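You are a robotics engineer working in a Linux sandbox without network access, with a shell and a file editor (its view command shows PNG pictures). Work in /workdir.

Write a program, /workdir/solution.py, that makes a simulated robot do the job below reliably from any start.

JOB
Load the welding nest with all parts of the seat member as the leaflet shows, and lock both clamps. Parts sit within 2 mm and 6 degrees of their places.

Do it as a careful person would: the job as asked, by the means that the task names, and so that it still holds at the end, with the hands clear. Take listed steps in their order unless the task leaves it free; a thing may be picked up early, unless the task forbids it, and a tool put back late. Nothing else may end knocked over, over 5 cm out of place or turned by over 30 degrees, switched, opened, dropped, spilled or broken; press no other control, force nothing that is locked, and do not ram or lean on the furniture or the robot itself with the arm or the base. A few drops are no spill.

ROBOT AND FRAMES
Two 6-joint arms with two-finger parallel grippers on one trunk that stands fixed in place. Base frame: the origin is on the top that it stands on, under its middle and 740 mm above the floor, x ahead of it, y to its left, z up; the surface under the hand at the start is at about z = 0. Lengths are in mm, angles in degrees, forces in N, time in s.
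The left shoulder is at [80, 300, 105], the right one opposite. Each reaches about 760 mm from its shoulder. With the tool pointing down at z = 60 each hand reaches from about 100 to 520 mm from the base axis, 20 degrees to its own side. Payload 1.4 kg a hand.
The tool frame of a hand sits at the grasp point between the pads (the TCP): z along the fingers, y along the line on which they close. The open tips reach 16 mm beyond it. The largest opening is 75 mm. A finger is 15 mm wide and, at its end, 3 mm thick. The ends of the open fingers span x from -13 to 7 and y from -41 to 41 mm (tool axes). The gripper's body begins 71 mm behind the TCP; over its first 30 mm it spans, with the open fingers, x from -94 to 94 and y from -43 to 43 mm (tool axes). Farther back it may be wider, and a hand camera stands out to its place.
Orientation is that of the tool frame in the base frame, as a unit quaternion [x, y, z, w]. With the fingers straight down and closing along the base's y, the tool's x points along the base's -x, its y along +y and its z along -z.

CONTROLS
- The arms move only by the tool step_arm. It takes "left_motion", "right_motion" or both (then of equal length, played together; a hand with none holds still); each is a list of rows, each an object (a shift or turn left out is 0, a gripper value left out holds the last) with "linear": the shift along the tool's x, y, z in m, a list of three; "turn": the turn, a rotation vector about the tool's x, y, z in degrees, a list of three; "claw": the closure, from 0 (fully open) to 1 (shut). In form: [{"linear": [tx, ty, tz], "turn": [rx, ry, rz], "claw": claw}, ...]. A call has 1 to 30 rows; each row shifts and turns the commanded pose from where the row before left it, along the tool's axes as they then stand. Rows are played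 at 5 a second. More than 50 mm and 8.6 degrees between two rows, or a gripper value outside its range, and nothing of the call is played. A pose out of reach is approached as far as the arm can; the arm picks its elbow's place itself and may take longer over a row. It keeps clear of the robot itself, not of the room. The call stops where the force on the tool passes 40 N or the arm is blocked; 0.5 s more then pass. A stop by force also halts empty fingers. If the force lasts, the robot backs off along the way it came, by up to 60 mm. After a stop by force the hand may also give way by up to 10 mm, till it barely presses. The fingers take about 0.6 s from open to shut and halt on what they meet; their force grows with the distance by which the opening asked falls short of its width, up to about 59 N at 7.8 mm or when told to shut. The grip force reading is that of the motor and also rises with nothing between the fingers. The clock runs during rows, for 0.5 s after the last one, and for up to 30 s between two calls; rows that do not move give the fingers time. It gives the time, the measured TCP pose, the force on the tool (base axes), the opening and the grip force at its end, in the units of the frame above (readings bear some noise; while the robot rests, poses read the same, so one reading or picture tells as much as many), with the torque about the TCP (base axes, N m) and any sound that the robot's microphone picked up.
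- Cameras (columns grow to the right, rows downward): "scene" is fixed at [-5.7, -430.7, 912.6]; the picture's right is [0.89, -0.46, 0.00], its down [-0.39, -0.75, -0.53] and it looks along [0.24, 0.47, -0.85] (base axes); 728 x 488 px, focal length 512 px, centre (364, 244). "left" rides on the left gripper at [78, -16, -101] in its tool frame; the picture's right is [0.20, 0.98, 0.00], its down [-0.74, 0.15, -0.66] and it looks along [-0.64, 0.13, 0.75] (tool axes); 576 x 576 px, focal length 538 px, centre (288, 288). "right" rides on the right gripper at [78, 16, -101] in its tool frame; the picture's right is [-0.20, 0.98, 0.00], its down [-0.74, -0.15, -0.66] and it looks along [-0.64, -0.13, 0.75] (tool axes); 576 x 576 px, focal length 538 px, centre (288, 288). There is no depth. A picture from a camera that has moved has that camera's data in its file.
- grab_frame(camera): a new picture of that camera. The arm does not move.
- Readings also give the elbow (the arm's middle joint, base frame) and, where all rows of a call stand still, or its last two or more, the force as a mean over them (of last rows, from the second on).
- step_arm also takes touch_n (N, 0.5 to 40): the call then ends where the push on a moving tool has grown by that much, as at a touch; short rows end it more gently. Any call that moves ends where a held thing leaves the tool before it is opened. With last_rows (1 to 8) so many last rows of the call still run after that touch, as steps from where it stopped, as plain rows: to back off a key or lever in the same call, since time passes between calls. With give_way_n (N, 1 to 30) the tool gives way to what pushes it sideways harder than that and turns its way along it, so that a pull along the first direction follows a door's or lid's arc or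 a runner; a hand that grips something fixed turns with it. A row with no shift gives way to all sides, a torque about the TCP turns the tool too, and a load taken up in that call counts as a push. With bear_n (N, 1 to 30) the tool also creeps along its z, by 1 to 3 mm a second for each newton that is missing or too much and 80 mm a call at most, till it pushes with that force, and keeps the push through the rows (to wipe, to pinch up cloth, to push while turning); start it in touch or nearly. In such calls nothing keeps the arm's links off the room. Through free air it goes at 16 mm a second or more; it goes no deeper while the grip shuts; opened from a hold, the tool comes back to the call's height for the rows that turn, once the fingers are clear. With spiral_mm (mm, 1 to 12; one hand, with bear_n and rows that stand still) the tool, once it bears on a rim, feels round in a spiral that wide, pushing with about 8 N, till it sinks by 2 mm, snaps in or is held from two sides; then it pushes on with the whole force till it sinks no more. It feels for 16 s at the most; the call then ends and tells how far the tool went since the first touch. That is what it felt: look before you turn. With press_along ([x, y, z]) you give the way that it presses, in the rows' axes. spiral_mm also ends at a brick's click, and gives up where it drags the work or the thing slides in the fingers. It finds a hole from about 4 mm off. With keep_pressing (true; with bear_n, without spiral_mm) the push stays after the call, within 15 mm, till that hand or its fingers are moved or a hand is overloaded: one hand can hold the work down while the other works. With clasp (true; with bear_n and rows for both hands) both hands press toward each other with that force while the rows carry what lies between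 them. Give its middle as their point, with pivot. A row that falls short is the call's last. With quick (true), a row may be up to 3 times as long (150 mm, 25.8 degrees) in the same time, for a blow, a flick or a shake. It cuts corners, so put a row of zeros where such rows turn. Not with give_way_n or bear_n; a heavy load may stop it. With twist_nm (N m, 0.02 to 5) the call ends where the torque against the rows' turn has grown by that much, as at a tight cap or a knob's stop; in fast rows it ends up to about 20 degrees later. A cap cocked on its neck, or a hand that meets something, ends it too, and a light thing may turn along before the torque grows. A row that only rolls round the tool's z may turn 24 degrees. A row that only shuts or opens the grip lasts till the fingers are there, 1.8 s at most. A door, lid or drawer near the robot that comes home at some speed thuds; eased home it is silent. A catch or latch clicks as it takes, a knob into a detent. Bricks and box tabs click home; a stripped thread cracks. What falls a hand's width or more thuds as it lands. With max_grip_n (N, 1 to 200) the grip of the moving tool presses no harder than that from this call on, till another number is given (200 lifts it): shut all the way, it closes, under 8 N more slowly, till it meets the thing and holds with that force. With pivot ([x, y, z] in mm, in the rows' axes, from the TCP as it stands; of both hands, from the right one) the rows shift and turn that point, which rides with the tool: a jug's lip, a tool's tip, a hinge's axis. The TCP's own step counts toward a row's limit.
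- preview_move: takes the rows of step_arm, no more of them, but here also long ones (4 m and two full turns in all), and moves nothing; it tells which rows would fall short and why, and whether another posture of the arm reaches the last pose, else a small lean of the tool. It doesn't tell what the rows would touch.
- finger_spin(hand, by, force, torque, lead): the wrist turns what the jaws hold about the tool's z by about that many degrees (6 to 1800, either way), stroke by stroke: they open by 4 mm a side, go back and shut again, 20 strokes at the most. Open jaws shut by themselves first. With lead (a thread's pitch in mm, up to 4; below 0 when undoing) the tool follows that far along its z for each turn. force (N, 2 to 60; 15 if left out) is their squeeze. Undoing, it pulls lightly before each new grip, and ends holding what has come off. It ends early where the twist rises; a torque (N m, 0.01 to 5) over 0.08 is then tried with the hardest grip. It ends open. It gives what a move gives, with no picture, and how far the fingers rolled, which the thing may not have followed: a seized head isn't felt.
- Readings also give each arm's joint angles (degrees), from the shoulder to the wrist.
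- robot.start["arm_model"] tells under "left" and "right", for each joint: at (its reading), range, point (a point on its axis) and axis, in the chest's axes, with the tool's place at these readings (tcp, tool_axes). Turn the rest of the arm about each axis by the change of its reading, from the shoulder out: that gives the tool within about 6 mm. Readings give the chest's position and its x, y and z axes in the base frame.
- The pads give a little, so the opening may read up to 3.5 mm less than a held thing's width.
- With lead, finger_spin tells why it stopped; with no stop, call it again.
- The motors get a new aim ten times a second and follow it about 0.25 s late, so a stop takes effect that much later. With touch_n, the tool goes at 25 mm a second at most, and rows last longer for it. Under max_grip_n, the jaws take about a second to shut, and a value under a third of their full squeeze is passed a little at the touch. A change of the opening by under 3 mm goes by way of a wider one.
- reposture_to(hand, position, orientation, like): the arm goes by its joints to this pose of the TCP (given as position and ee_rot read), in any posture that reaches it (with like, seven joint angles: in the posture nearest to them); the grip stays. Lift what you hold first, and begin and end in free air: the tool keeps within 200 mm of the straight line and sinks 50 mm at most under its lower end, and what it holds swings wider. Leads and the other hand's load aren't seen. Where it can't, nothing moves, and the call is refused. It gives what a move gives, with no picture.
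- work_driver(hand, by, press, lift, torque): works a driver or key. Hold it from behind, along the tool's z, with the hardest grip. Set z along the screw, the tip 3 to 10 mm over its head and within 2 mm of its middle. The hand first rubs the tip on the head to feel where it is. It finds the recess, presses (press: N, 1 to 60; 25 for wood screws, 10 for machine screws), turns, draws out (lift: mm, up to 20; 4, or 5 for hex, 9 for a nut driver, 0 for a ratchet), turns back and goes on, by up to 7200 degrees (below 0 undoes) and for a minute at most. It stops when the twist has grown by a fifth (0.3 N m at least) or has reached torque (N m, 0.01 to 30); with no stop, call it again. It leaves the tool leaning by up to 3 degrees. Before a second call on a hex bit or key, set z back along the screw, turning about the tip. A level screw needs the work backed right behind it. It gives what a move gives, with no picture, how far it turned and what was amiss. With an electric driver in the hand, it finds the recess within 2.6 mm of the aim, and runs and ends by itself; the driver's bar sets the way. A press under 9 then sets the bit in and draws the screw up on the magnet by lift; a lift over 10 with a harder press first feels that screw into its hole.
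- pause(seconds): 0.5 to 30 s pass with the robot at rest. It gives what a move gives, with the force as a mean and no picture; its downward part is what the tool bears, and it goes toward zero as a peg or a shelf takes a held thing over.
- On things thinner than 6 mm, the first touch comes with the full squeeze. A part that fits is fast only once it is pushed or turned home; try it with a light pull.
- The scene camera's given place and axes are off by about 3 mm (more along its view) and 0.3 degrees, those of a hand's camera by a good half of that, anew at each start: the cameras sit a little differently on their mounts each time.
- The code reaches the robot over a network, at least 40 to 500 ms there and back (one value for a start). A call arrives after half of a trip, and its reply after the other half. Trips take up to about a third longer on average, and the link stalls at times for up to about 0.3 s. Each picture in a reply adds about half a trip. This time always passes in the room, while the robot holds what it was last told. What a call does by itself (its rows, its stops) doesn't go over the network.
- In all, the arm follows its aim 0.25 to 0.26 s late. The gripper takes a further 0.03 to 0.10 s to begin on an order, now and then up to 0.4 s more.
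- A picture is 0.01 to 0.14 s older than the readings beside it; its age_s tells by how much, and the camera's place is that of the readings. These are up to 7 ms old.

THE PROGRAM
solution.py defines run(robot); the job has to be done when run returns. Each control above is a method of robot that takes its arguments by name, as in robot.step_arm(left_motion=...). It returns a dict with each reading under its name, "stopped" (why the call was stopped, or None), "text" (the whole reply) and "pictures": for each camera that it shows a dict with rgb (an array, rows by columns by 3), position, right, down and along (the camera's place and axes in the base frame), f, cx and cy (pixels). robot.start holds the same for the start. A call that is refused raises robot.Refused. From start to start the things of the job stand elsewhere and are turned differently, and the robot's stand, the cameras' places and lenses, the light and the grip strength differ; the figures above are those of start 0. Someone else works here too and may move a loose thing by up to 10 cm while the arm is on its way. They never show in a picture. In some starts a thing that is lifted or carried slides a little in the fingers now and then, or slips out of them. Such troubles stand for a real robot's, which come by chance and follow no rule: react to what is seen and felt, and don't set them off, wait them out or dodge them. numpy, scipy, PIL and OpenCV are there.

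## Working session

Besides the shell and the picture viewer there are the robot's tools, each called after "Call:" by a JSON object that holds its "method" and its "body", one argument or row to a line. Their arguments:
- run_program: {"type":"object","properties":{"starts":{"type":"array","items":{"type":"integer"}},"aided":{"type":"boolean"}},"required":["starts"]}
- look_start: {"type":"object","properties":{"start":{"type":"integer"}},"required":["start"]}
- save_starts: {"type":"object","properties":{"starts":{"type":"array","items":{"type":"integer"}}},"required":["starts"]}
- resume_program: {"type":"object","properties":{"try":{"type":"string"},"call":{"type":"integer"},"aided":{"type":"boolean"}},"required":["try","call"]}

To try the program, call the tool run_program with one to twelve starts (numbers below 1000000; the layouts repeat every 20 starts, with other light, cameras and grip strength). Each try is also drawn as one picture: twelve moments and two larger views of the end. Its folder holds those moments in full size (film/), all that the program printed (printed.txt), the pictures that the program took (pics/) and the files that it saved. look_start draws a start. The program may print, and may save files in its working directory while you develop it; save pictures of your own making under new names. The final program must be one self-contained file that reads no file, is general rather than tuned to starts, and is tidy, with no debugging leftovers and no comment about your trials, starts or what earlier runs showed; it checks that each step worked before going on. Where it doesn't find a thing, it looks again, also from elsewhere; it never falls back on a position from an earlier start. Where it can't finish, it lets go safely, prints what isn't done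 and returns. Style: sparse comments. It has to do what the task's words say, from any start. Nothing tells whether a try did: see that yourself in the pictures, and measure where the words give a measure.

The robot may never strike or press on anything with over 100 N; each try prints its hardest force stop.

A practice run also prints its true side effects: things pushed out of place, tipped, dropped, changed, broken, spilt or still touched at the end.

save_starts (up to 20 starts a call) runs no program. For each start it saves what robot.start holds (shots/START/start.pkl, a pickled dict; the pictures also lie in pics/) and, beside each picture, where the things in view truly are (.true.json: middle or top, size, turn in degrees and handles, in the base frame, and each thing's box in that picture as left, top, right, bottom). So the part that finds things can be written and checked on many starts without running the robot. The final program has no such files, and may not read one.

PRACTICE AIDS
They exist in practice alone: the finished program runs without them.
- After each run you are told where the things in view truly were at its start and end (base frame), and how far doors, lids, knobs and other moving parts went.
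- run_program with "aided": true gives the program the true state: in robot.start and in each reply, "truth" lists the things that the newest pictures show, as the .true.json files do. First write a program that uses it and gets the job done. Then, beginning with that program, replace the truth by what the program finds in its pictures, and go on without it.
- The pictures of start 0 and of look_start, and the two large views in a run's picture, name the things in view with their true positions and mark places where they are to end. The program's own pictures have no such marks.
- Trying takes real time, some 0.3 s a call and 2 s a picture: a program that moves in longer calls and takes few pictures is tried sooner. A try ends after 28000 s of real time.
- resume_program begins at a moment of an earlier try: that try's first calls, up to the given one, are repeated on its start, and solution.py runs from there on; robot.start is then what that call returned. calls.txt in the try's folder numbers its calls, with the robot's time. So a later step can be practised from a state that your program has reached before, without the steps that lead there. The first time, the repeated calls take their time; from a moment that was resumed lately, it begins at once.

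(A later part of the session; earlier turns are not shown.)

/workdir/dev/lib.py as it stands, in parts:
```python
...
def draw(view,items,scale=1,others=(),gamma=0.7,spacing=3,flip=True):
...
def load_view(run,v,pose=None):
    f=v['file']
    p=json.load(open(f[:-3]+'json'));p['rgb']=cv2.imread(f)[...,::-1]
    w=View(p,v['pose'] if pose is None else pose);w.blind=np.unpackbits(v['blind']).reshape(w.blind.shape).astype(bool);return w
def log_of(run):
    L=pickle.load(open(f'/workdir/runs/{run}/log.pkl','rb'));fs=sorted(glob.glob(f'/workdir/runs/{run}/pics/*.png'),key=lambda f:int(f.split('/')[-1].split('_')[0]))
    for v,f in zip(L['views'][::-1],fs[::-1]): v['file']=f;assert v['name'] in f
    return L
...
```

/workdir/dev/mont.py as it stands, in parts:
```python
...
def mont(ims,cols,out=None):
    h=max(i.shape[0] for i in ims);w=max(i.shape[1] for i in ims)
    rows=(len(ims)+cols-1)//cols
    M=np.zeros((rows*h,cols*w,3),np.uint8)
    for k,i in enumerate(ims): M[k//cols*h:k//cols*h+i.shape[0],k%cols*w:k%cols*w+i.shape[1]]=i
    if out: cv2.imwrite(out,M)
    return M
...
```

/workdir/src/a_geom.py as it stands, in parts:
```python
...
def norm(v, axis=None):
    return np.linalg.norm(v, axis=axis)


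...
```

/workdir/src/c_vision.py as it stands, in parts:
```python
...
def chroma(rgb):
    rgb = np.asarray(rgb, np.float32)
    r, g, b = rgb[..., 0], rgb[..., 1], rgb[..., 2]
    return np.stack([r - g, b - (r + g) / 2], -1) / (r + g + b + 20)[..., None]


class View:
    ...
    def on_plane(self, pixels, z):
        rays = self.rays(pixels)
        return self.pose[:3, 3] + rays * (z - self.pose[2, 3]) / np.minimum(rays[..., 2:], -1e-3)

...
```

```bash
cd /workdir; cat src/i_job.py
```

```text
# ---------------------------------------------------------------- handling parts

class Grasp:
    """A tool pose in a part's frame. Only a square grasp will do for loading the nest."""

    def __init__(self, kind, turn, roll, pitch, along):
        skew = turn % kind.period % 180
        self.width = kind.width if not skew else 2 if kind is BRACKET else 22
        self.opening = min(75, self.width + 22)
        self.square = not (skew or roll or along)
        self.cost = (pitch / 13) ** 2 + abs(roll) * (1 if kind is NUT else 0.5) + 6 * bool(skew) + abs(along) / 5
        T = shift(along, 0, 0) @ frame(rz(turn) @ rx(roll) @ ry(-pitch) @ DOWN, kind.hold)
        tips = [(x, s * self.width / 2, z) for x, z in ((7, 16), (-7, 16), (-13, 9), (-31, -14)) for s in (-1, 1)]
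        floor = max(2, kind.tips - self.width * math.sin(math.radians(abs(roll))))
        self.pose = T @ shift(0, 0, (floor - apply(T, tips)[:, 2].min()) / T[2, 2])
        self.headroom = (floor - kind.body.high[2] - 8) / T[2, 2]


@functools.lru_cache(None)
def grasps(kind):
    turns = {BRACKET: (0, 90, 180, 270), NUT: (0, 15, 30, 45)}.get(kind, (0,))
    rolls = (0, 7, -7) if kind in (NUT, TUBE) else (0, 7, -7, 14, -14, 22, -22)
    pitches = (0, 8, -8, 16, -16, 24, -24, 32, -32, 38, -38, 44, -44)
    places = (0, 25, -25) if kind is STIFFENER else (0,)
    return sorted((Grasp(kind, *way) for way in itertools.product(turns, rolls, pitches, places)), key=lambda g: g.cost)


def back(T, distance):
    return T @ shift(0, 0, -distance)


def up(T, height):
    return shift(0, 0, height) @ T


def least(options):
    return min(options, key=lambda option: option[0])


class Job(Bench):
    def table_effort(self, room, T, grasp):
        """The effort of working on the table with the tool at T, and how far to open the fingers for it."""
        options = []
        for opening in (grasp.opening, grasp.width + 12):
            effort = room.effort([T, back(T, grasp.headroom)], back(T, 65), make_hand(opening, room.arm.sign))
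            options.append((effort + 3 * len(options), opening))
            if effort < 8:
                break
        return least(options)

    def take(self, room, kind, pose, grasp):
        """The least effort of a grasp over the turns that leave the part looking the same, and that turn."""
        return least((self.table_effort(room, pose @ turn @ grasp.pose, grasp)[0], turn) for turn in kind.turns)

    def give(self, room, kind, seat, tool):
        def effort(T):
            hand = make_hand(kind.width + 6, room.arm.sign)
            return room.effort([T, up(T, kind.rise + 5)], up(T, PIN_TOP + 22 - seat[2, 3]), hand)

        return least((effort(self.nest.pose() @ seat @ turn @ tool), seat @ turn) for turn in kind.turns)

    def gives(self, part, seat):
        """For each arm, the effort of loading with each square grasp, over the least of them."""
        efforts = {}
        for room in (self.room(arm, part) for arm in self.arms):
            for grasp in grasps(part.kind):
                if grasp.square:
                    efforts[room.arm, grasp] = self.give(room, part.kind, seat, grasp.pose)[0] / 2 + grasp.cost
        easiest = min(efforts.values())
        if math.isinf(easiest):
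            raise Trouble(f'the place of the {part.kind.name} is out of reach')
        return {way: effort - easiest for way, effort in efforts.items()}

    def plan(self, part, pose, gives, detour=30):
        """The effort, arm, grasp and turn with which to pick up a part, for the nest or else for a stop."""
        best, rooms = (math.inf, None, None, None), {arm: self.room(arm, part) for arm in self.arms}
        ways = [(min(gives.get((arm, grasp), math.inf), detour + grasp.cost), arm, grasp)
                for arm in self.arms for grasp in grasps(part.kind)]
        for cost, arm, grasp in sorted(ways, key=lambda way: way[0]):
            if cost + 1 >= best[0]:
                break
            effort, turn = self.take(rooms[arm], part.kind, pose, grasp)
            best = least([best, (cost + effort, arm, grasp, turn)])
        return best

    def choose_stop(self, arm, grasp, gives):
        """Where to put the held part down so that it can be loaded from there."""
        part, room, best = arm.held, self.room(arm), (math.inf, None)
        grasp = copy.copy(grasp)
        grasp.pose = inv(part.local())
        for count, pose in enumerate(self.free_places(part, arm, min(gives, key=gives.get)[0])):
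            effort, turn = self.take(room, part.kind, pose, grasp)
            if effort < best[0]:
                best = least([best, (effort + min(self.plan(part, pose, gives, math.inf)[0], 200), pose @ turn)])
            if best[0] < 8 + count or count > 80:
                break
        return best[1]

    def free_places(self, part, first, second):
        """Poses on the bare table, the handiest for both arms first."""
        cloud = self.room(first, part).cloud
        cloud = cloud[cloud[:, 2] < 200]
        grid = np.array(list(itertools.product(range(100, 520, 20), range(-560, 561, 20))), float)
        gaps = cKDTree(cloud[:, :2]).query(grid)[0]
        tall = cKDTree(cloud[cloud[:, 2] > 50, :2]).query(grid)[0]
        cost = sum(((norm(grid - arm.base[:2], 1) - 300) / 60) ** 2 for arm in (first, second))
        cost += 250 / (gaps + 1) + 400 / (tall + 1) + norm(grid - part.pose()[:2, 3], 1) / 300
        tried = []
        for x, y in grid[np.argsort(cost)][:500]:
            for yaw in range(0, part.kind.period, 30):
                pose = frame(rz(yaw), (x, y, 0))
                flat = apply(inv(pose), cloud * (1, 1, 0) + (0, 0, 5))
                fresh = all(norm(np.subtract((x, y, 2 * yaw), old)) > 55 for old in tried)
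                if fresh and part.kind.hull.distance(flat).min() > 18:
                    tried.append((x, y, 2 * yaw))
                    yield pose

    def sight(self, arm, part):
        view = self.look(arm.side)
        self.see_nest(view)
        if self.observe(view, part).score < 0.5:
            raise Trouble(f'the {part.kind.name} is not where it was')

    def see_nest(self, view):
        if len(Outline(view, self.nest.body, self.nest.pose(), [(t.body, t.pose()) for t in self.things(self.nest)])) > 60:
            return self.observe(view, self.nest, 0.45).score >= 0.45
        return False

    def pick(self, arm, part, turn, grasp, opening):
        kind = part.kind
        arm.open_to(opening)
        for distance, tolerance in ((grasp.headroom, 2.5), (3, 1.5)):
            T = back(part.pose() @ turn @ grasp.pose, distance)
            arm.move(T, 15)
            arm.settle(T, tolerance)
            self.sight(arm, part)
        arm.settle(part.pose() @ turn @ grasp.pose, 0.8 if kind is NUT else 1.2)
        local = inv(arm.pose()) @ part.pose() @ turn
        arm.open_to(0)
        if not max(0.3, grasp.width - 6) < arm.width < grasp.width + (3 if grasp.square else 12):
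            arm.open_to(opening)
            arm.move(back(arm.pose(), 60))
            raise Trouble(f'the fingers missed the {kind.name}')
        part.put(local, IN_HAND, arm)
        arm.held, arm.load = part, kind.mass
        arm.move(back(arm.pose(), 60), 15)
        self.check_hold(arm, IN_HAND if grasp.square else np.array([3, 3, 3, 6, 6, 6]))

    def check_hold(self, arm, spread=IN_HAND):
        part = arm.held
        view = self.look(arm.side)
        part.put(part.local(), spread, arm)
        if self.observe(view, part).score < 0.5:
            raise Trouble(f'the {part.kind.name} is not seen in the fingers')
        return self.see_nest(view)

    def let_go(self, arm, width, parent=None):
        part, pose = arm.held, arm.held.pose()
        arm.held, arm.load = None, 0.0
        arm.open_to(width)
        if parent:
            part.put(inv(parent.pose()) @ pose, PLAY, parent)
        else:
            part.put(frame(rz(yaw_of(pose)), pose[:3, 3] * (1, 1, 0)), on_table(3, 3))

    def set_down(self, arm, pose):
        part = arm.held
        self.travel(arm, arm.joints_near(back(pose @ inv(part.local()), 60)))
        self.check_hold(arm)
        T = pose @ inv(part.local())
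        arm.move(up(T, 8), 15)
        arm.settle(up(T, 6), 2.5, apply(part.local(), part.kind.hull.points))
        arm.move(up(T, -1), 5, False)
        self.let_go(arm, arm.width + 22)
        arm.move(back(T, 65))

    def insert(self, arm, seat):
        part = arm.held
        kind = part.kind

        def goal(height):
            return self.nest.pose() @ up(seat, height) @ inv(part.local())

        def holes():
            return apply(part.local(), kind.holes)

        def height():
            return (apply(inv(self.nest.pose() @ seat) @ part.pose(), kind.holes) - kind.holes)[:, 2].mean()

        self.travel(arm, arm.joints_near(goal(PIN_TOP + 22 - seat[2, 3])))
        self.check_hold(arm)
        for _ in range(4):
            arm.move(goal(kind.rise + 9), 12)
            arm.settle(goal(kind.rise + 7), 2.0, holes())
            self.check_hold(arm)
            arm.settle(goal(kind.rise + 4), 0.9, holes(), 10)
            level = kind.rise + 4
            while level > -2:
                level = max(-2, level - (4 if level > kind.rise - 12 else 10))
                arm.move(goal(level), 8, level > kind.rise - 2)
                if height() > level + 7:
                    break
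            if height() < 2.5:
                self.let_go(arm, kind.width + 9, self.nest)
                arm.move(up(arm.pose(), PIN_TOP + 15 - seat[2, 3]), 15)
                return
        raise Trouble(f'the {kind.name} does not go onto the pins')

    def check_seat(self, arm, part, seat):
        view = self.look(arm.side)
        part.put(seat, PLAY, self.nest)
        self.see_nest(view)
        self.observe(view, part)
        part.seat = seat
        self.dress_nest()

    def load(self, kind, seat):
        part = min((p for p in self.parts if p.kind is kind and p.loose()),
                   key=lambda p: norm((p.pose() - self.nest.pose() @ seat)[:2, 3]))
        gives = self.gives(part, seat)
        for _ in range(8):
            effort, arm, grasp, turn = self.plan(part, part.pose(), gives)
            if arm is None:
                raise Trouble(f'the {kind.name} cannot be grasped')
            self.park(self.other(arm))
            expected = part.pose()
            opening = self.table_effort(self.room(arm, part), expected @ turn @ grasp.pose, grasp)[1]
            arm.open_to(opening)
            self.travel(arm, arm.joints_near(back(expected @ turn @ grasp.pose, 65)))
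            self.sight(arm, part)
            now, opening = self.table_effort(self.room(arm, part), part.pose() @ turn @ grasp.pose, grasp)
            if norm(gap(expected, part.pose())) > 25 or now > effort + 15:
                continue
            self.pick(arm, part, turn, grasp, opening)
            if gives.get((arm, grasp), math.inf) < 30 + grasp.cost:
                effort, target = self.give(self.room(arm), kind, seat, inv(part.local()))
                if effort < math.inf:
                    self.insert(arm, target)
                    self.check_seat(arm, part, seat)
                    return
            self.set_down(arm, self.choose_stop(arm, grasp, gives))
        raise Trouble(f'the {kind.name} could not be loaded')

    def see_clamp(self, view, clamp):
        """Measure how far a lever is open."""
        self.dress_nest(clamp)
        self.see_nest(view)
        for angle in sorted([clamp.angle, *range(5, 100, 15)], key=lambda angle: abs(angle - clamp.angle)):
            clamp.put(clamp.at(angle), [0.3, 0.3, 0.3, 0.1, 6, 0.1], self.nest)
            seen = self.observe(view, clamp, 0.55).score >= 0.55
            if seen:
                clamp.angle = float(np.clip(rotvec(clamp.local()[:3, :3])[1], Clamp.SHUT, Clamp.OPEN))
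                break
        self.dress_nest()
        return seen

    def swing(self, clamp, point, width, goal, grip):
        """Take a lever at this point of it and turn it to the angle goal."""
        def tool(angle, pitch):
            return self.nest.pose() @ frame(ry(-pitch) @ DOWN, apply(clamp.at(angle), point))

        def effort(room, angle, pitch):
            T = tool(angle, pitch)
            return room.effort([T], back(T, 50), make_hand(width + 20, room.arm.sign))

        self.dress_nest(clamp)
        rooms = [self.room(arm) for arm in self.arms]
        self.dress_nest()
        pitches = range(-16, 49, 8)
        efforts = {room: [[effort(room, angle, p) for p in pitches] for angle in (clamp.angle, goal)] for room in rooms}
        cost, arm, first, last = least((a + b + abs(q - p - min(24, clamp.angle - goal)) / 4 + (p / 20) ** 2, room.arm, p, q)
                                       for room, (starts, ends) in efforts.items()
                                       for a, p in zip(starts, pitches) for b, q in zip(ends, pitches))
        if math.isinf(cost):
            raise Trouble(f'the {clamp.name} is out of reach')
        self.park(self.other(arm))
        arm.open_to(width + 20)
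        self.travel(arm, arm.joints_near(back(tool(clamp.angle, first), 50)))
        self.see_clamp(self.look(arm.side), clamp)
        for distance, tolerance in ((30, 3), (0, 2)):
            arm.move(back(tool(clamp.angle, first), distance), 15)
            arm.settle(back(tool(clamp.angle, first), distance), tolerance)
        try:
            arm.play([{'claw': 1}, {}], max_grip_n=grip)
            if abs(arm.width - width) > 5:
                raise Trouble(f'the fingers missed the {clamp.name}')
            arc = np.linspace((clamp.angle, first), (goal, last), 2 + int((clamp.angle - goal) / 3))[1:]
            arm.follow([arm.joints_near(tool(angle, pitch)) for angle, pitch in arc], 8, False)
            clamp.angle = max(goal, -3)
            self.dress_nest()
        finally:
            arm.play([{'claw': 1 - (width + 20) / 75}, {}], max_grip_n=200)
            arm.move(back(arm.pose(), 50))
        self.see_clamp(self.look(arm.side), clamp)

    def lock(self, clamp):
        if clamp.angle > 45:
            self.swing(clamp, (-78, 0, 0), 11, 28, 8)
        self.swing(clamp, (0, 0, 78), 18, -12, 200)

    def work(self):
        for arm in self.arms:
            self.find_fingers(arm)
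            arm.follow([np.r_[arm.q[0], PARKED], self.parking(arm)], 40)
        self.survey()
        for kind in KINDS:
            for seat in kind.seats:
                self.load(kind, seat)
        for clamp in self.clamps:
            self.lock(clamp)
        for arm in self.arms:
            self.park(arm)


def run(robot):
    Job(robot).work()
```

```bash
cd /workdir; cat dev/hooks.py dev/build.py dev/lib.py dev/data.py dev/fake.py dev/x_servo.py dev/servo3.py dev/mont.py dev/plot.py
```

```text
# ================================================================ development hooks
import pickle,time,os,traceback
np.set_printoptions(precision=1,suppress=True,linewidth=200)
LOG=dict(moves=[],scenes=[],views=[]);CUR={'n':0,'truth':None,'clock':0,'k':0}
def P(*a):
    with open('log.txt','a') as f: print(f"[{CUR['n']} t{CUR['clock']:.0f} c{time.process_time():.0f}]",*a,file=f)
class Spy:
    def __init__(s,r): s.r=r;s.start=r.start;s.Refused=r.Refused
    def __getattr__(s,n):
        def f(**k):
            CUR['n']+=1;x=getattr(s.r,n)(**k);CUR['clock']=x.get('clock',CUR['clock'])
            if n=='grab_frame': CUR['truth']=x.get('truth')
            extra=[l for l in x['text'].split('\n') if l and not l.startswith(('left','right','chest','clock'))]
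            if n!='grab_frame' and (x['stopped'] or extra): P('  REPLY',x['stopped'],extra)
            return x
        return f
def name_of(t): return t.kind.name.split()[-1] if hasattr(t,'kind') else 'nest' if len(t.body.solids)>8 else 'lever'
def show(T): return np.r_[T[:3,3],rotvec(rz(-yaw_of(T))@T[:3,:3])[:2],yaw_of(T)]
def overlay(view,items,tag):
    im=(255*(view.rgb/255)**.75).astype(np.uint8)[...,::-1].copy()
    im[view.blind^ndimage.binary_erosion(view.blind)]=(255,100,0)
    for px,col in items:
        for u,v in np.rint(px).astype(int):
            if 0<=u<im.shape[1] and 0<=v<im.shape[0]: im[v,u]=col
    if view.width==view.height: im=im[::-1,::-1].copy()
    cv2.putText(im,tag,(3,14),0,.45,(0,255,255),1)
    os.makedirs('ov',exist_ok=True);cv2.imwrite(f"ov/{view.n:03d}.jpg",im,[cv2.IMWRITE_JPEG_QUALITY,93])
def wrapm(cls,name):
    def deco(f):
        old=getattr(cls,name,None);setattr(cls,name,lambda s,*a,**k:f(old,s,*a,**k))
    return deco
@wrapm(Bench,'look')
def _(old,s,name):
    v=old(s,name);v.n=CUR['n'];v.items=[];v.tag=str(v.n);v.truth=CUR['truth']
    LOG['views'].append(dict(n=v.n,name=name,pose=v.pose,blind=np.packbits(v.blind),truth=v.truth,q=[a.q for a in s.arms],w=[a.width for a in s.arms],tool=[a.pose() for a in s.arms],obs=[]));v.log=LOG['views'][-1]
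    return v
@wrapm(Bench,'observe')
def _(old,s,view,thing,least=0.5,**k):
    before=thing.pose();cam=view.camera.pose();loc=thing.local();others=[(o.body,o.pose()) for o in s.things(thing)]
    f=old(s,view,thing,least,**k);after=view.pose;view.pose=cam
    view.items.append((view.project(apply(f.pose,Outline(view,thing.body,f.pose,others,3).points)),(0,0,255) if f.score<least else (0,255,0) if thing is s.nest else (255,0,255)))
    view.tag+=f' {name_of(thing)} {f.score:.2f}';overlay(view,view.items,view.tag);view.pose=after
    view.log['obs'].append(dict(name=name_of(thing),score=f.score,count=f.count,cam=cam,before=before,fit=f.pose,held=isinstance(thing.parent,Arm)))
    extra=''
    if view.truth and hasattr(thing,'kind'):
        c=apply(thing.pose(),(thing.body.low+thing.body.high)/2);tr=[t for t in view.truth if t['name']==thing.kind.name]
        if tr and 'nest' in CUR:
            t=min(tr,key=lambda t:norm(t['centre']-c));extra=f"vs truth {apply(CUR['nest']@inv(s.nest.pose()),c)-t['centre']} tilt {t['tilt']}"
    if view.width==view.height or f.score<least or thing is s.nest: P(f'    see {name_of(thing)} {f.score:.2f} n{f.count} d',gap(before,f.pose),extra)
    return f
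@wrapm(Arm,'follow')
def _(old,s,path,*a,**k):
    q0,a0=s.q,s.aim
    try: return old(s,path,*a,**k)
    finally:
        LOG['moves'].append(dict(n=CUR['n'],side=s.side,q0=q0,a0=a0,path=path,q=s.q,aim=s.aim,load=s.load,leads=s.leads.copy(),F=s.force,args=a))
        if path[-1] is not None and CUR.get('verbose'):
            G=s.pose(path[-1]);T=s.pose();P('      at',T[:3,3],'err',T[:3,3]-G[:3,3],rotvec(T[:3,:3]@G[:3,:3].T),'F',s.force,'w',s.width)
@wrapm(Arm,'settle')
def _(old,s,T,tol,*a,**k):
    n=CUR['n'];v=CUR.get('verbose');CUR['verbose']=0;m=old(s,T,tol,*a,**k);CUR['verbose']=v;P(f"    settle {m:.1f}/{tol} in {CUR['n']-n}");return m
@wrapm(Arm,'open_to')
def _(old,s,w,*a,**k):
    r=old(s,w,*a,**k)
    if w==0: P('    width',s.width)
    return r
@wrapm(Grasp,'__init__')
def _(old,s,kind,*a): old(s,kind,*a);s.desc=a
@wrapm(Job,'plan')
def _(old,s,part,pose,gives,*a):
    r=old(s,part,pose,gives,*a);e,arm,grasp,turn=r[:4]
    if not a: P('  plan',name_of(part),show(pose),f'{e:.0f}',*([arm.side,grasp.desc,'q',arm.joints(pose@turn@grasp.pose),f'give {gives.get((arm,grasp),99):.0f}'] if arm else []))
    return r
@wrapm(Job,'choose_stop')
def _(old,s,*a):
    r=old(s,*a);P('  stop',None if r is None else show(r));return r
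@wrapm(Job,'see_clamp')
def _(old,s,view,clamp):
    r=old(s,view,clamp);T=s.nest.pose()@clamp.at(clamp.angle)
    view.items.append((view.project(apply(T,Outline(view,clamp.body,T,[],3).points)),(0,255,255)));overlay(view,view.items,view.tag)
    P('    clamp',clamp.name,r,f'{clamp.angle:.1f}','truth',[t['now'] for t in view.truth or [] if t['name'].startswith(clamp.name[:3]) and 'now' in t]);return r
def traced(name,verbose=0):
    if not hasattr(Job,name): return
    @wrapm(Job,name)
    def _(old,s,*a,**k):
        P(name.upper(),*[getattr(x,'name',None) or getattr(x,'side','') for x in a]);v=CUR.get('verbose');CUR['verbose']=verbose
        try: return old(s,*a,**k)
        except Trouble as e: P('  TROUBLE in',name,':',e);raise
        finally: CUR['verbose']=v
for n in('load','pick','set_down','recover','search'): traced(n)
for n in('insert','lock'): traced(n,1)
def true_pose(t,kind):
    R=rz(t['yaw']);return frame(R,(np.array(t['centre'])-R@(kind.body.low+kind.body.high)/2)*(1,1,0))
def truth_survey(s):
    seen=list(s.robot.start['truth']);LOG['truth']=seen
    for sw in(140,100):
        for a in s.arms: s.park(a,sw)
        v=s.look('scene');seen+=v.truth
    n=np.array([t for t in seen if t['name']=='red nest clamp'][0]['pivot'])-[72,54,93];CUR['nest']=shift(*n)
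    s.nest.put(shift(*n),on_table(5,1));s.observe(v,s.nest,.4)
    rng=np.random.default_rng(0)
    for t in seen:
        for p in s.parts:
            if p.kind.name==t['name']:
                if p.base is None: p.put(nudge(true_pose(t,p.kind),rng.normal(size=6)*[2,2,0,0,0,2]),on_table(4,4));break
                if norm(p.base[:2,3]-t['centre'][:2])<20: break
    LOG['truth']=seen
if not hasattr(Job,'survey') or AIDED_SURVEY: Job.survey=truth_survey
_run=run
@wrapm(Bench,'__init__')
def _(old,s,r): CUR['job']=s;old(s,r)
def run(robot):
    for t in robot.start.get('truth') or []:
        if t['name']=='red nest clamp': CUR['nest']=shift(*np.array(t['pivot'])-[72,54,93])
    try: (EXPERIMENT or _run)(Spy(robot))
    except Exception as e: P(traceback.format_exc());print('EXC',CUR['n'],repr(e))
    finally:
        j=CUR['job']
        for a in j.arms: P(a.side,'offsets',j.estimate.mean[a.offsets],'flex',10*j.estimate.mean[a.flex],'foot',j.estimate.mean[a.foot],'tip',j.estimate.mean[a.tip],'leads',a.leads.ravel())
        LOG['mean']=j.estimate.mean;LOG['nest']=j.nest.pose() if j.nest.base is not None else None
        pickle.dump(LOG,open('log.pkl','wb'))
import glob,sys
s='\n\n'.join(open(f).read() for f in sorted(glob.glob('/workdir/src/*.py')))
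a=sys.argv[1:]
if 'final' not in a:
    s="import os\nos.environ['OPENBLAS_NUM_THREADS']='1'\n"+s+f"\nAIDED_SURVEY={'aided' in a}\nEXPERIMENT=None\n"+open('/workdir/dev/hooks.py').read()
    for x in a:
        if x.endswith('.py'): s+='\n'+open(x).read()
compile(s,'solution.py','exec');open('/workdir/solution.py','w').write(s);print(len(s.split('\n')),'lines')
import os
os.environ['OPENBLAS_NUM_THREADS']='1'
import glob,pickle,sys,json,time
for _f in sorted(glob.glob('/workdir/src/*.py')): exec(compile(open(_f).read(),_f,'exec'))
np.set_printoptions(precision=2,suppress=True,linewidth=190)
from mont import mont
def draw(view,items,scale=1,others=(),gamma=0.7,spacing=3,flip=True):
    im=(255*(view.rgb/255)**gamma).astype(np.uint8)[...,::-1].copy()
    e=view.blind^ndimage.binary_erosion(view.blind); im[e]=(255,100,0)
    im=cv2.resize(im,None,fx=scale,fy=scale,interpolation=cv2.INTER_CUBIC)
    cols=[(0,255,0),(0,0,255),(255,0,255),(0,255,255),(255,255,0)]
    for k,(b,T) in enumerate(items):
        o=Outline(view,b,T,list(others)+[x for x in items if x[1] is not T],spacing)
        for u,v in (view.project(apply(T,o.points))+0.5)*scale:
            if 0<=u<im.shape[1] and 0<=v<im.shape[0]: im[int(v),int(u)]=cols[k%5]
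    return im[::-1,::-1].copy() if flip and view.width==view.height else im
def load_view(run,v,pose=None):
    f=v['file']
    p=json.load(open(f[:-3]+'json'));p['rgb']=cv2.imread(f)[...,::-1]
    w=View(p,v['pose'] if pose is None else pose);w.blind=np.unpackbits(v['blind']).reshape(w.blind.shape).astype(bool);return w
def log_of(run):
    L=pickle.load(open(f'/workdir/runs/{run}/log.pkl','rb'));fs=sorted(glob.glob(f'/workdir/runs/{run}/pics/*.png'),key=lambda f:int(f.split('/')[-1].split('_')[0]))
    for v,f in zip(L['views'][::-1],fs[::-1]): v['file']=f;assert v['name'] in f
    return L
KIND={k.name.split()[-1]:k for k in KINDS}
def true_pose(t,kind):
    R=rz(t['yaw']);return frame(R,(np.array(t['centre'])-R@(kind.body.low+kind.body.high)/2)*(1,1,0))
from lib import *
TRUTH=pickle.load(open('/workdir/tmp/truth.pkl','rb'))
for n,c,y in((6,(686,97),-94),(10,(577,-146),-102)): TRUTH[n].append(dict(name='leaflet',centre=[*c,133],yaw=y))
def nest_of(n): return shift(*np.array([t for t in TRUTH[n%20] if t['name']=='red nest clamp'][0]['pivot'])-[72,54,93])
def parts_of(n): return [(k,true_pose(t,k)) for k in KINDS for t in TRUTH[n%20] if t['name']==k.name]
class Still:
    class Refused(Exception): pass
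    def __init__(s,n): s.start=pickle.load(open(f'/workdir/shots/{n}/start.pkl','rb'))
    def grab_frame(s,camera): return s.start
"""kinematic dry run without pictures"""
import sys,pickle
src=open('/workdir/solution.py').read();exec(src)
class Fake:
    class Refused(Exception): pass
    def __init__(s,n):
        s.start=pickle.load(open(f'/workdir/shots/{n}/start.pkl','rb'))
        s.start['truth']=sum([l['truth'] for l in pickle.load(open(f'/workdir/runs/006_start{n}/log.pkl','rb')) if l['tag']=='scene'],[])
        import json;s.start['truth']+=json.load(open(f'/workdir/shots/{n}/pics/000_scene.true.json'))['things']
        s.r=dict(s.start);s.A={h:Arm(s,h,Estimate()) for h in('left','right')};s.T={h:chain(a.q)[0] for h,a in s.A.items()}
    def step_arm(s,**k):
        for h,a in s.A.items():
            for row in k.get(h+'_motion',[]):
                d=np.r_[1000*np.array(row.get('linear',[0,0,0])),row.get('turn',[0,0,0])];assert norm(d[:3])<50 and norm(d[3:])<8.6
                s.T[h]=nudge(s.T[h],d);assert a.leeway(unchain(s.T[h]))>-.5
                if 'claw' in row: s.r[h+'_width']=75*(1-row['claw']) or CUR['w']
            q=unchain(s.T[h]);g=a.sign;s.r[h+'_joint angles']=[-g*q[0],q[1],0,q[2]+90,q[3],90+g*q[4],-g*q[5]];s.r[h+'_position']=list(s.T[h][:3,3]+a.base)
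        return {**s.r,'stopped':None,'text':''}
    def grab_frame(s,camera): return {**s.start,'stopped':None,'text':''}
Bench.observe=lambda s,v,t,*a,**k:Fit(t.pose(),1,1,100)
Job.see_nest=lambda *a:True
@wrapm(Job,'pick')
def _(old,s,arm,part,*a): CUR['w']=a[1].width;return old(s,arm,part,*a)
os.chdir('/workdir/tmp');run(Fake(int(sys.argv[1])))

def EXPERIMENT(robot):
    s=Job(robot);R=[]
    def rec(tag,arm,r): R.append(dict(tag=tag,side=arm.side,t=r['clock'],aim=arm.aim.copy(),q=arm.q.copy(),raw=arm.angles(r),F=arm.force,M=r[arm.side+'_ft_torque'],pos=r[arm.side+'_position']))
    def wait(tag,arm,n):
        for _ in range(n): r=robot.pause(seconds=.5);arm.read(r);rec(tag,arm,r)
    for arm,q in zip(s.arms,([0,35,-38,66,10,0],[0,35,-38,66,10,0])):
        q=np.array(q,float);q[0]=25*arm.sign
        rec('go',arm,arm.follow([np.r_[0,PARKED],q]));wait('go+',arm,4)
        for j in(1,2,3):
            for d in [.3]*4+[-1.5]+[-.3]*9+[1.5]+[.3]*6:
                aim=arm.aim+d*np.eye(6)[j];r=arm.play(make_rows(chain(arm.aim)[0],chain(aim)[0]));arm.aim=aim;rec(f'j{j}',arm,r);wait(f'j{j}+',arm,2)
        arm.follow([np.r_[0,PARKED]])
    LOG['servo']=R
from lib import *
from plot import plot
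R=pickle.load(open('runs/013_start1/log.pkl','rb'))['servo'];ims=[]
for side in('left','right'):
    for r in R:
        if r['side']==side and r['tag'][:2]=='go': print(side,r['t'],r['aim']-r['raw'],r['pos'],r['F'])
    for j in(1,2,3):
        S=[r for r in R if r['side']==side and r['tag'][:2]==f'j{j}'];t=np.array([r['t'] for r in S]);t-=t[0];q0=S[0]['q']
        ims.append(plot([(t,[r['aim'][j]-q0[j] for r in S]),(t,[r['q'][j]-q0[j] for r in S])]+[(t,[r['q'][k]-q0[k]+2.6+.5*i for r in S]) for i,k in enumerate(k for k in (0,1,2,3) if k!=j)],(0,t[-1]),(-4,4.2),f'{side} J{j+1}',(600,520),True,(5,1)))
mont(ims,3,'tmp/m.png')
import sys,cv2,numpy as np
def mont(ims,cols,out=None):
    h=max(i.shape[0] for i in ims);w=max(i.shape[1] for i in ims)
    rows=(len(ims)+cols-1)//cols
    M=np.zeros((rows*h,cols*w,3),np.uint8)
    for k,i in enumerate(ims): M[k//cols*h:k//cols*h+i.shape[0],k%cols*w:k%cols*w+i.shape[1]]=i
    if out: cv2.imwrite(out,M)
    return M
if __name__=='__main__':
    out,cols,scale,flip=sys.argv[1],int(sys.argv[2]),float(sys.argv[3]),int(sys.argv[4])
    ims=[]
    for f in sys.argv[5:]:
        i=cv2.imread(f)
        if flip and 'scene' not in f: i=i[::-1,::-1]
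        i=cv2.resize(i,None,fx=scale,fy=scale,interpolation=cv2.INTER_AREA if scale<1 else cv2.INTER_CUBIC)
        cv2.putText(i,f.split('/')[-1][:-4],(3,14),0,0.45,(0,255,255),1);ims.append(i)
    mont(ims,cols,out)
import cv2,numpy as np
COL=[(255,0,0),(0,140,0),(0,0,255),(200,0,200),(0,170,200),(180,180,0),(0,0,0),(120,120,120)]
def plot(series,xl,yl,title='',size=(420,320),line=False,grid=(1,1),r=2):
    W,H=size;im=np.full((H,W,3),255,np.uint8)
    X=lambda x:int((x-xl[0])/(xl[1]-xl[0])*W);Y=lambda y:int(H-(y-yl[0])/(yl[1]-yl[0])*H)
    for x in np.arange(np.ceil(xl[0]/grid[0]),xl[1]/grid[0])*grid[0]: cv2.line(im,(X(x),0),(X(x),H),(225,)*3 if x else (150,)*3);cv2.putText(im,f'{x:g}',(X(x)+2,H-4),0,.35,(0,0,0))
    for y in np.arange(np.ceil(yl[0]/grid[1]),yl[1]/grid[1])*grid[1]: cv2.line(im,(0,Y(y)),(W,Y(y)),(225,)*3 if y else (150,)*3);cv2.putText(im,f'{y:g}',(2,Y(y)-2),0,.35,(0,0,0))
    for k,(xs,ys) in enumerate(series):
        p=[(X(x),Y(y)) for x,y in zip(xs,ys)]
        for a in p: cv2.circle(im,a,r,COL[k%8],-1)
        if line:
            for a,b in zip(p,p[1:]): cv2.line(im,a,b,COL[k%8])
    cv2.putText(im,title,(30,14),0,.45,(0,0,0));cv2.rectangle(im,(0,0),(W-1,H-1),(0,0,0));return im
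```

```bash
cd /workdir; sed -i s/013_start1/014_start1/ dev/servo3.py; python3 dev/servo3.py; ls -la tmp/m.png
```

```text
left 3.8 [ 0.2   0.9  -1.05 -1.95  0.9   0.6 ] [481.7, 530.7, 160.6] [-5.5 -2.5 -3.4]
left 4.9 [ 0.2   0.9  -0.95 -1.35  0.8   0.6 ] [483.4, 532.4, 161.6] [-5.7 -3.2 -2.6]
left 6.0 [ 0.2   0.9  -0.95 -1.25  0.8   0.6 ] [483.5, 532.5, 161.7] [-5.2 -2.9 -1.9]
left 7.1 [ 0.2   0.9  -0.95 -1.25  0.8   0.6 ] [483.6, 532.5, 161.8] [-5.4 -1.6 -3.2]
left 8.1 [ 0.2   0.9  -0.95 -1.25  0.8   0.6 ] [483.7, 532.6, 161.8] [-6.  -2.9 -3.7]
right 199.9 [-0.1   1.3  -2.65 -0.85  1.5  -0.8 ] [505.1, -480.0, 155.8] [-8.3  4.  -5.1]
right 200.9 [-0.1   1.3  -2.25 -0.55  1.1  -0.8 ] [507.6, -480.0, 158.4] [-7.1  3.4 -2.9]
right 202.0 [-0.1   1.3  -2.15 -0.55  1.1  -0.8 ] [507.6, -480.0, 158.5] [-5.9  4.1 -3.8]
right 203.1 [-0.1   1.2  -2.15 -0.55  1.1  -0.8 ] [507.7, -480.1, 158.6] [-5.3  3.1 -3.4]
right 204.2 [-0.1   1.2  -2.15 -0.55  1.1  -0.8 ] [507.8, -480.2, 158.6] [-6.6  2.8 -3.5]
-rw-r--r-- 1 agent agent 202095 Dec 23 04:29 tmp/m.png
```

View /workdir/tmp/m.png

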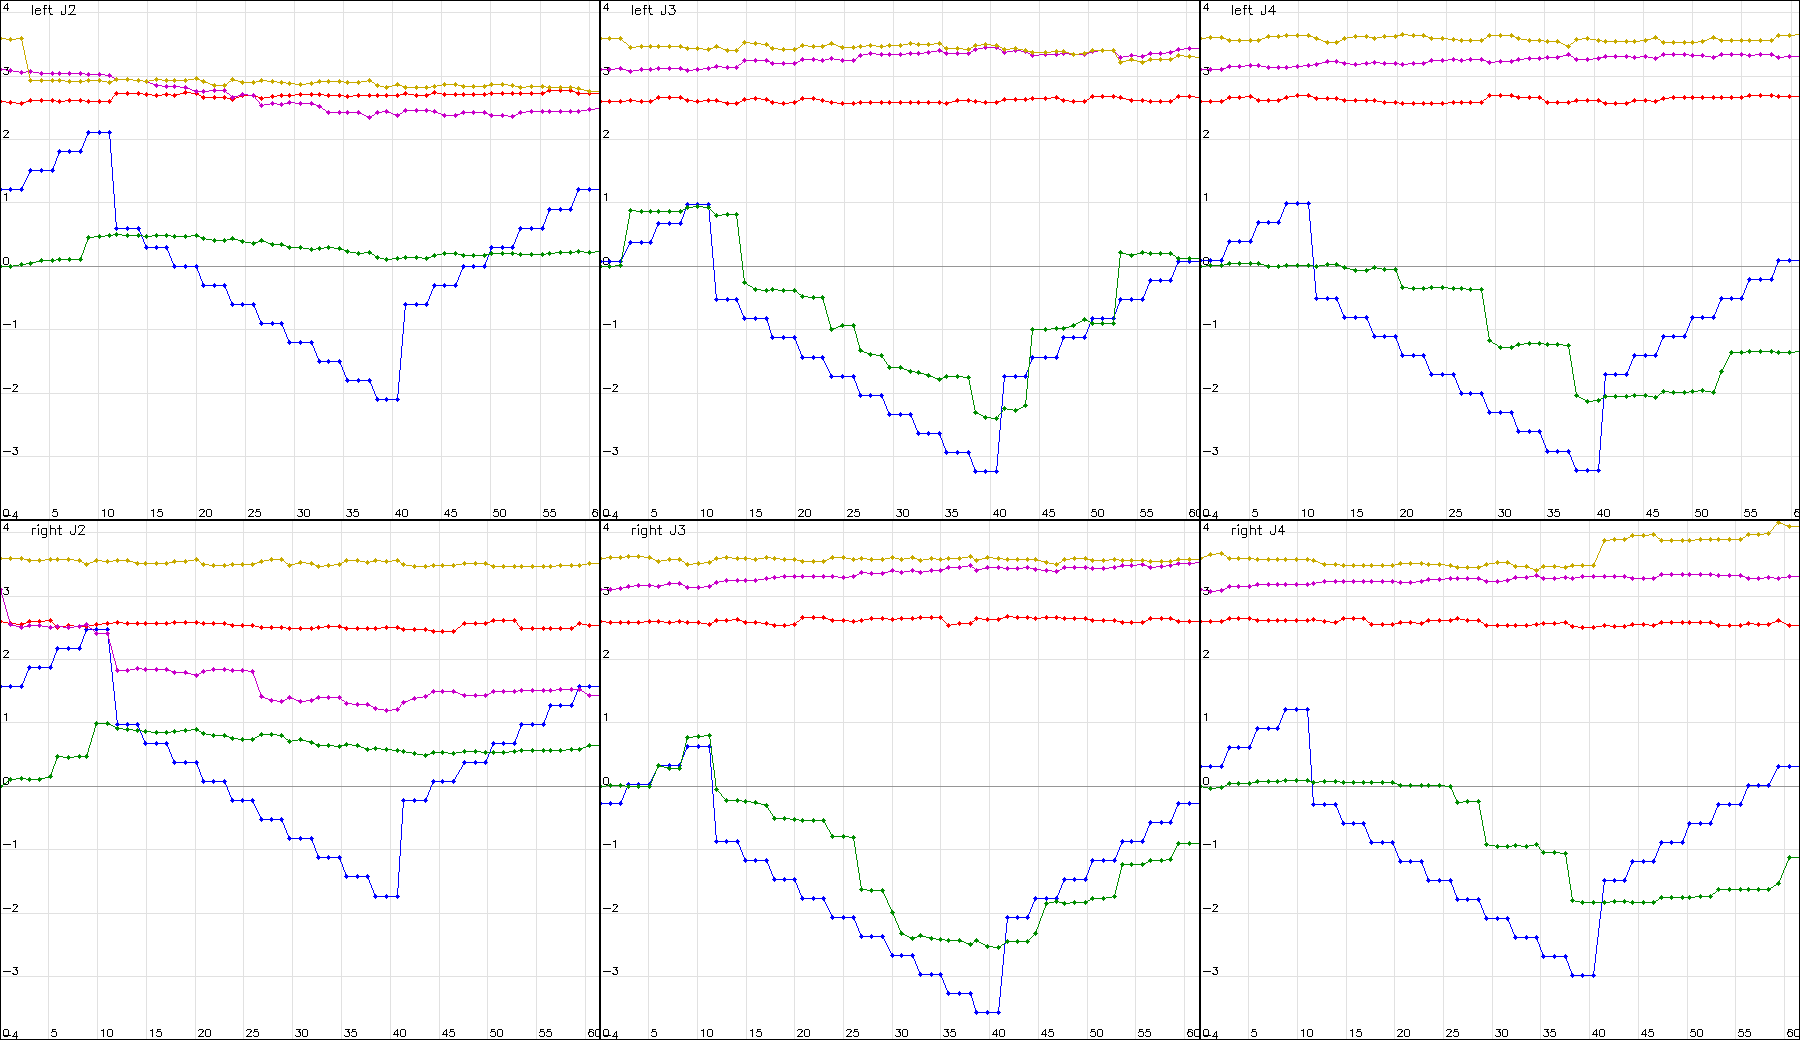

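```bash
cd /workdir; cat dev/chroma1.py; cat > dev/chroma2.py <<'E'
from lib import *
ims=[]
for n in (0,3,7,10):
    L=log_of(f'012_start{n}');v=[v for v in L['views'] if v['name']=='scene'][-1];w=load_view('',v)
    soft=cv2.GaussianBlur(w.rgb,(0,0),1.3)
    px=np.dstack(np.meshgrid(np.arange(w.width),np.arange(w.height)));g=w.on_plane(px,0)
    ok=(g[...,0]>0)&(norm(g[...,:2]-L['nest'][:2,3],2)<450)&~w.blind
    tab=np.median(soft[ok],0);c=chroma(soft*(tab.mean()/tab));print(n,tab,chroma(tab))
    e=np.clip(c[...,0]/0.02*100+80,0,255).astype(np.uint8);im=cv2.cvtColor(e,cv2.COLOR_GRAY2BGR);im[w.blind]=(90,30,0)
    ims+=[draw(w,[]),im]
mont(ims,2,'tmp/m.png')
E
python3 dev/chroma2.py
```

```text
from data import *
ims=[];Z=[]
LF=Body([Solid([(x,y+d,z) for x in(-210,210) for d in(0,2) for y,z in((-96.5,0),(38,265))],STEEL),Solid(box((-210,210),(-95,96.5),(0,2)),STEEL)])
for n in range(40):
    b=Bench(Still(n));v=b.look('scene');N=nest_of(n)
    px=np.mgrid[0:v.width:2,0:v.height:2].reshape(2,-1).T.astype(float);P=v.on_plane(px,0)
    m=v.cast(px,[(b.nest.body,N)]+[(k.body,T) for k,T in parts_of(n)])[1].reshape(v.width//2,-1).T
    zone=((P[:,0]>0)&(P[:,0]<470)&(abs(P[:,1]-N[1,3])<450)).reshape(v.width//2,-1).T;ok=~v.blind[::2,::2]
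    soft=cv2.GaussianBlur(v.rgb,(0,0),1.3)[::2,::2]
    tab=ndimage.binary_erosion((m==TABLE)&zone&ok,iterations=4);st=ndimage.binary_erosion((m==STEEL)&ok,iterations=1)
    ref=np.median(soft[tab],0);c=chroma(soft*ref.mean()/ref)*1000
    ct=c[tab];ct=ct[norm(ct,1)<35]
    if st.sum()>20:
        Z.append((np.cov(ct.T),np.cov(c[st][norm(c[st]-np.median(c[st],0),1)<50].T),np.median(c[st],0)))
        if n%3==0: print(n,ref.round(),(1000*chroma(ref)).round(),'sd',ct.std(0).round(1),np.corrcoef(ct.T)[0,1].round(2),'steel',np.percentile(c[st],[15,50,85],0).T.ravel().round())
    L=[t for t in TRUTH[n%20] if t['name']=='leaflet']
    if L and n in(0,4,10,15): ims.append(draw(v,[(LF,frame(rz(L[0]['yaw']),(*L[0]['centre'][:2],0)))],1,spacing=2))
print([np.mean([z[i] for z in Z],0) for i in range(3)]);w=np.linalg.solve(np.mean([z[0]+z[1] for z in Z],0),np.mean([z[2] for z in Z],0));print(w/w[0])
mont(ims,2,'tmp/m.png')
0 [ 96.6  100.27  90.55] [-0.01 -0.03]
3 [118.76 124.43 114.34] [-0.02 -0.02]
7 [86.5  96.94 90.95] [-0.04 -0.  ]
10 [102.68 106.07  96.91] [-0.01 -0.02]
```

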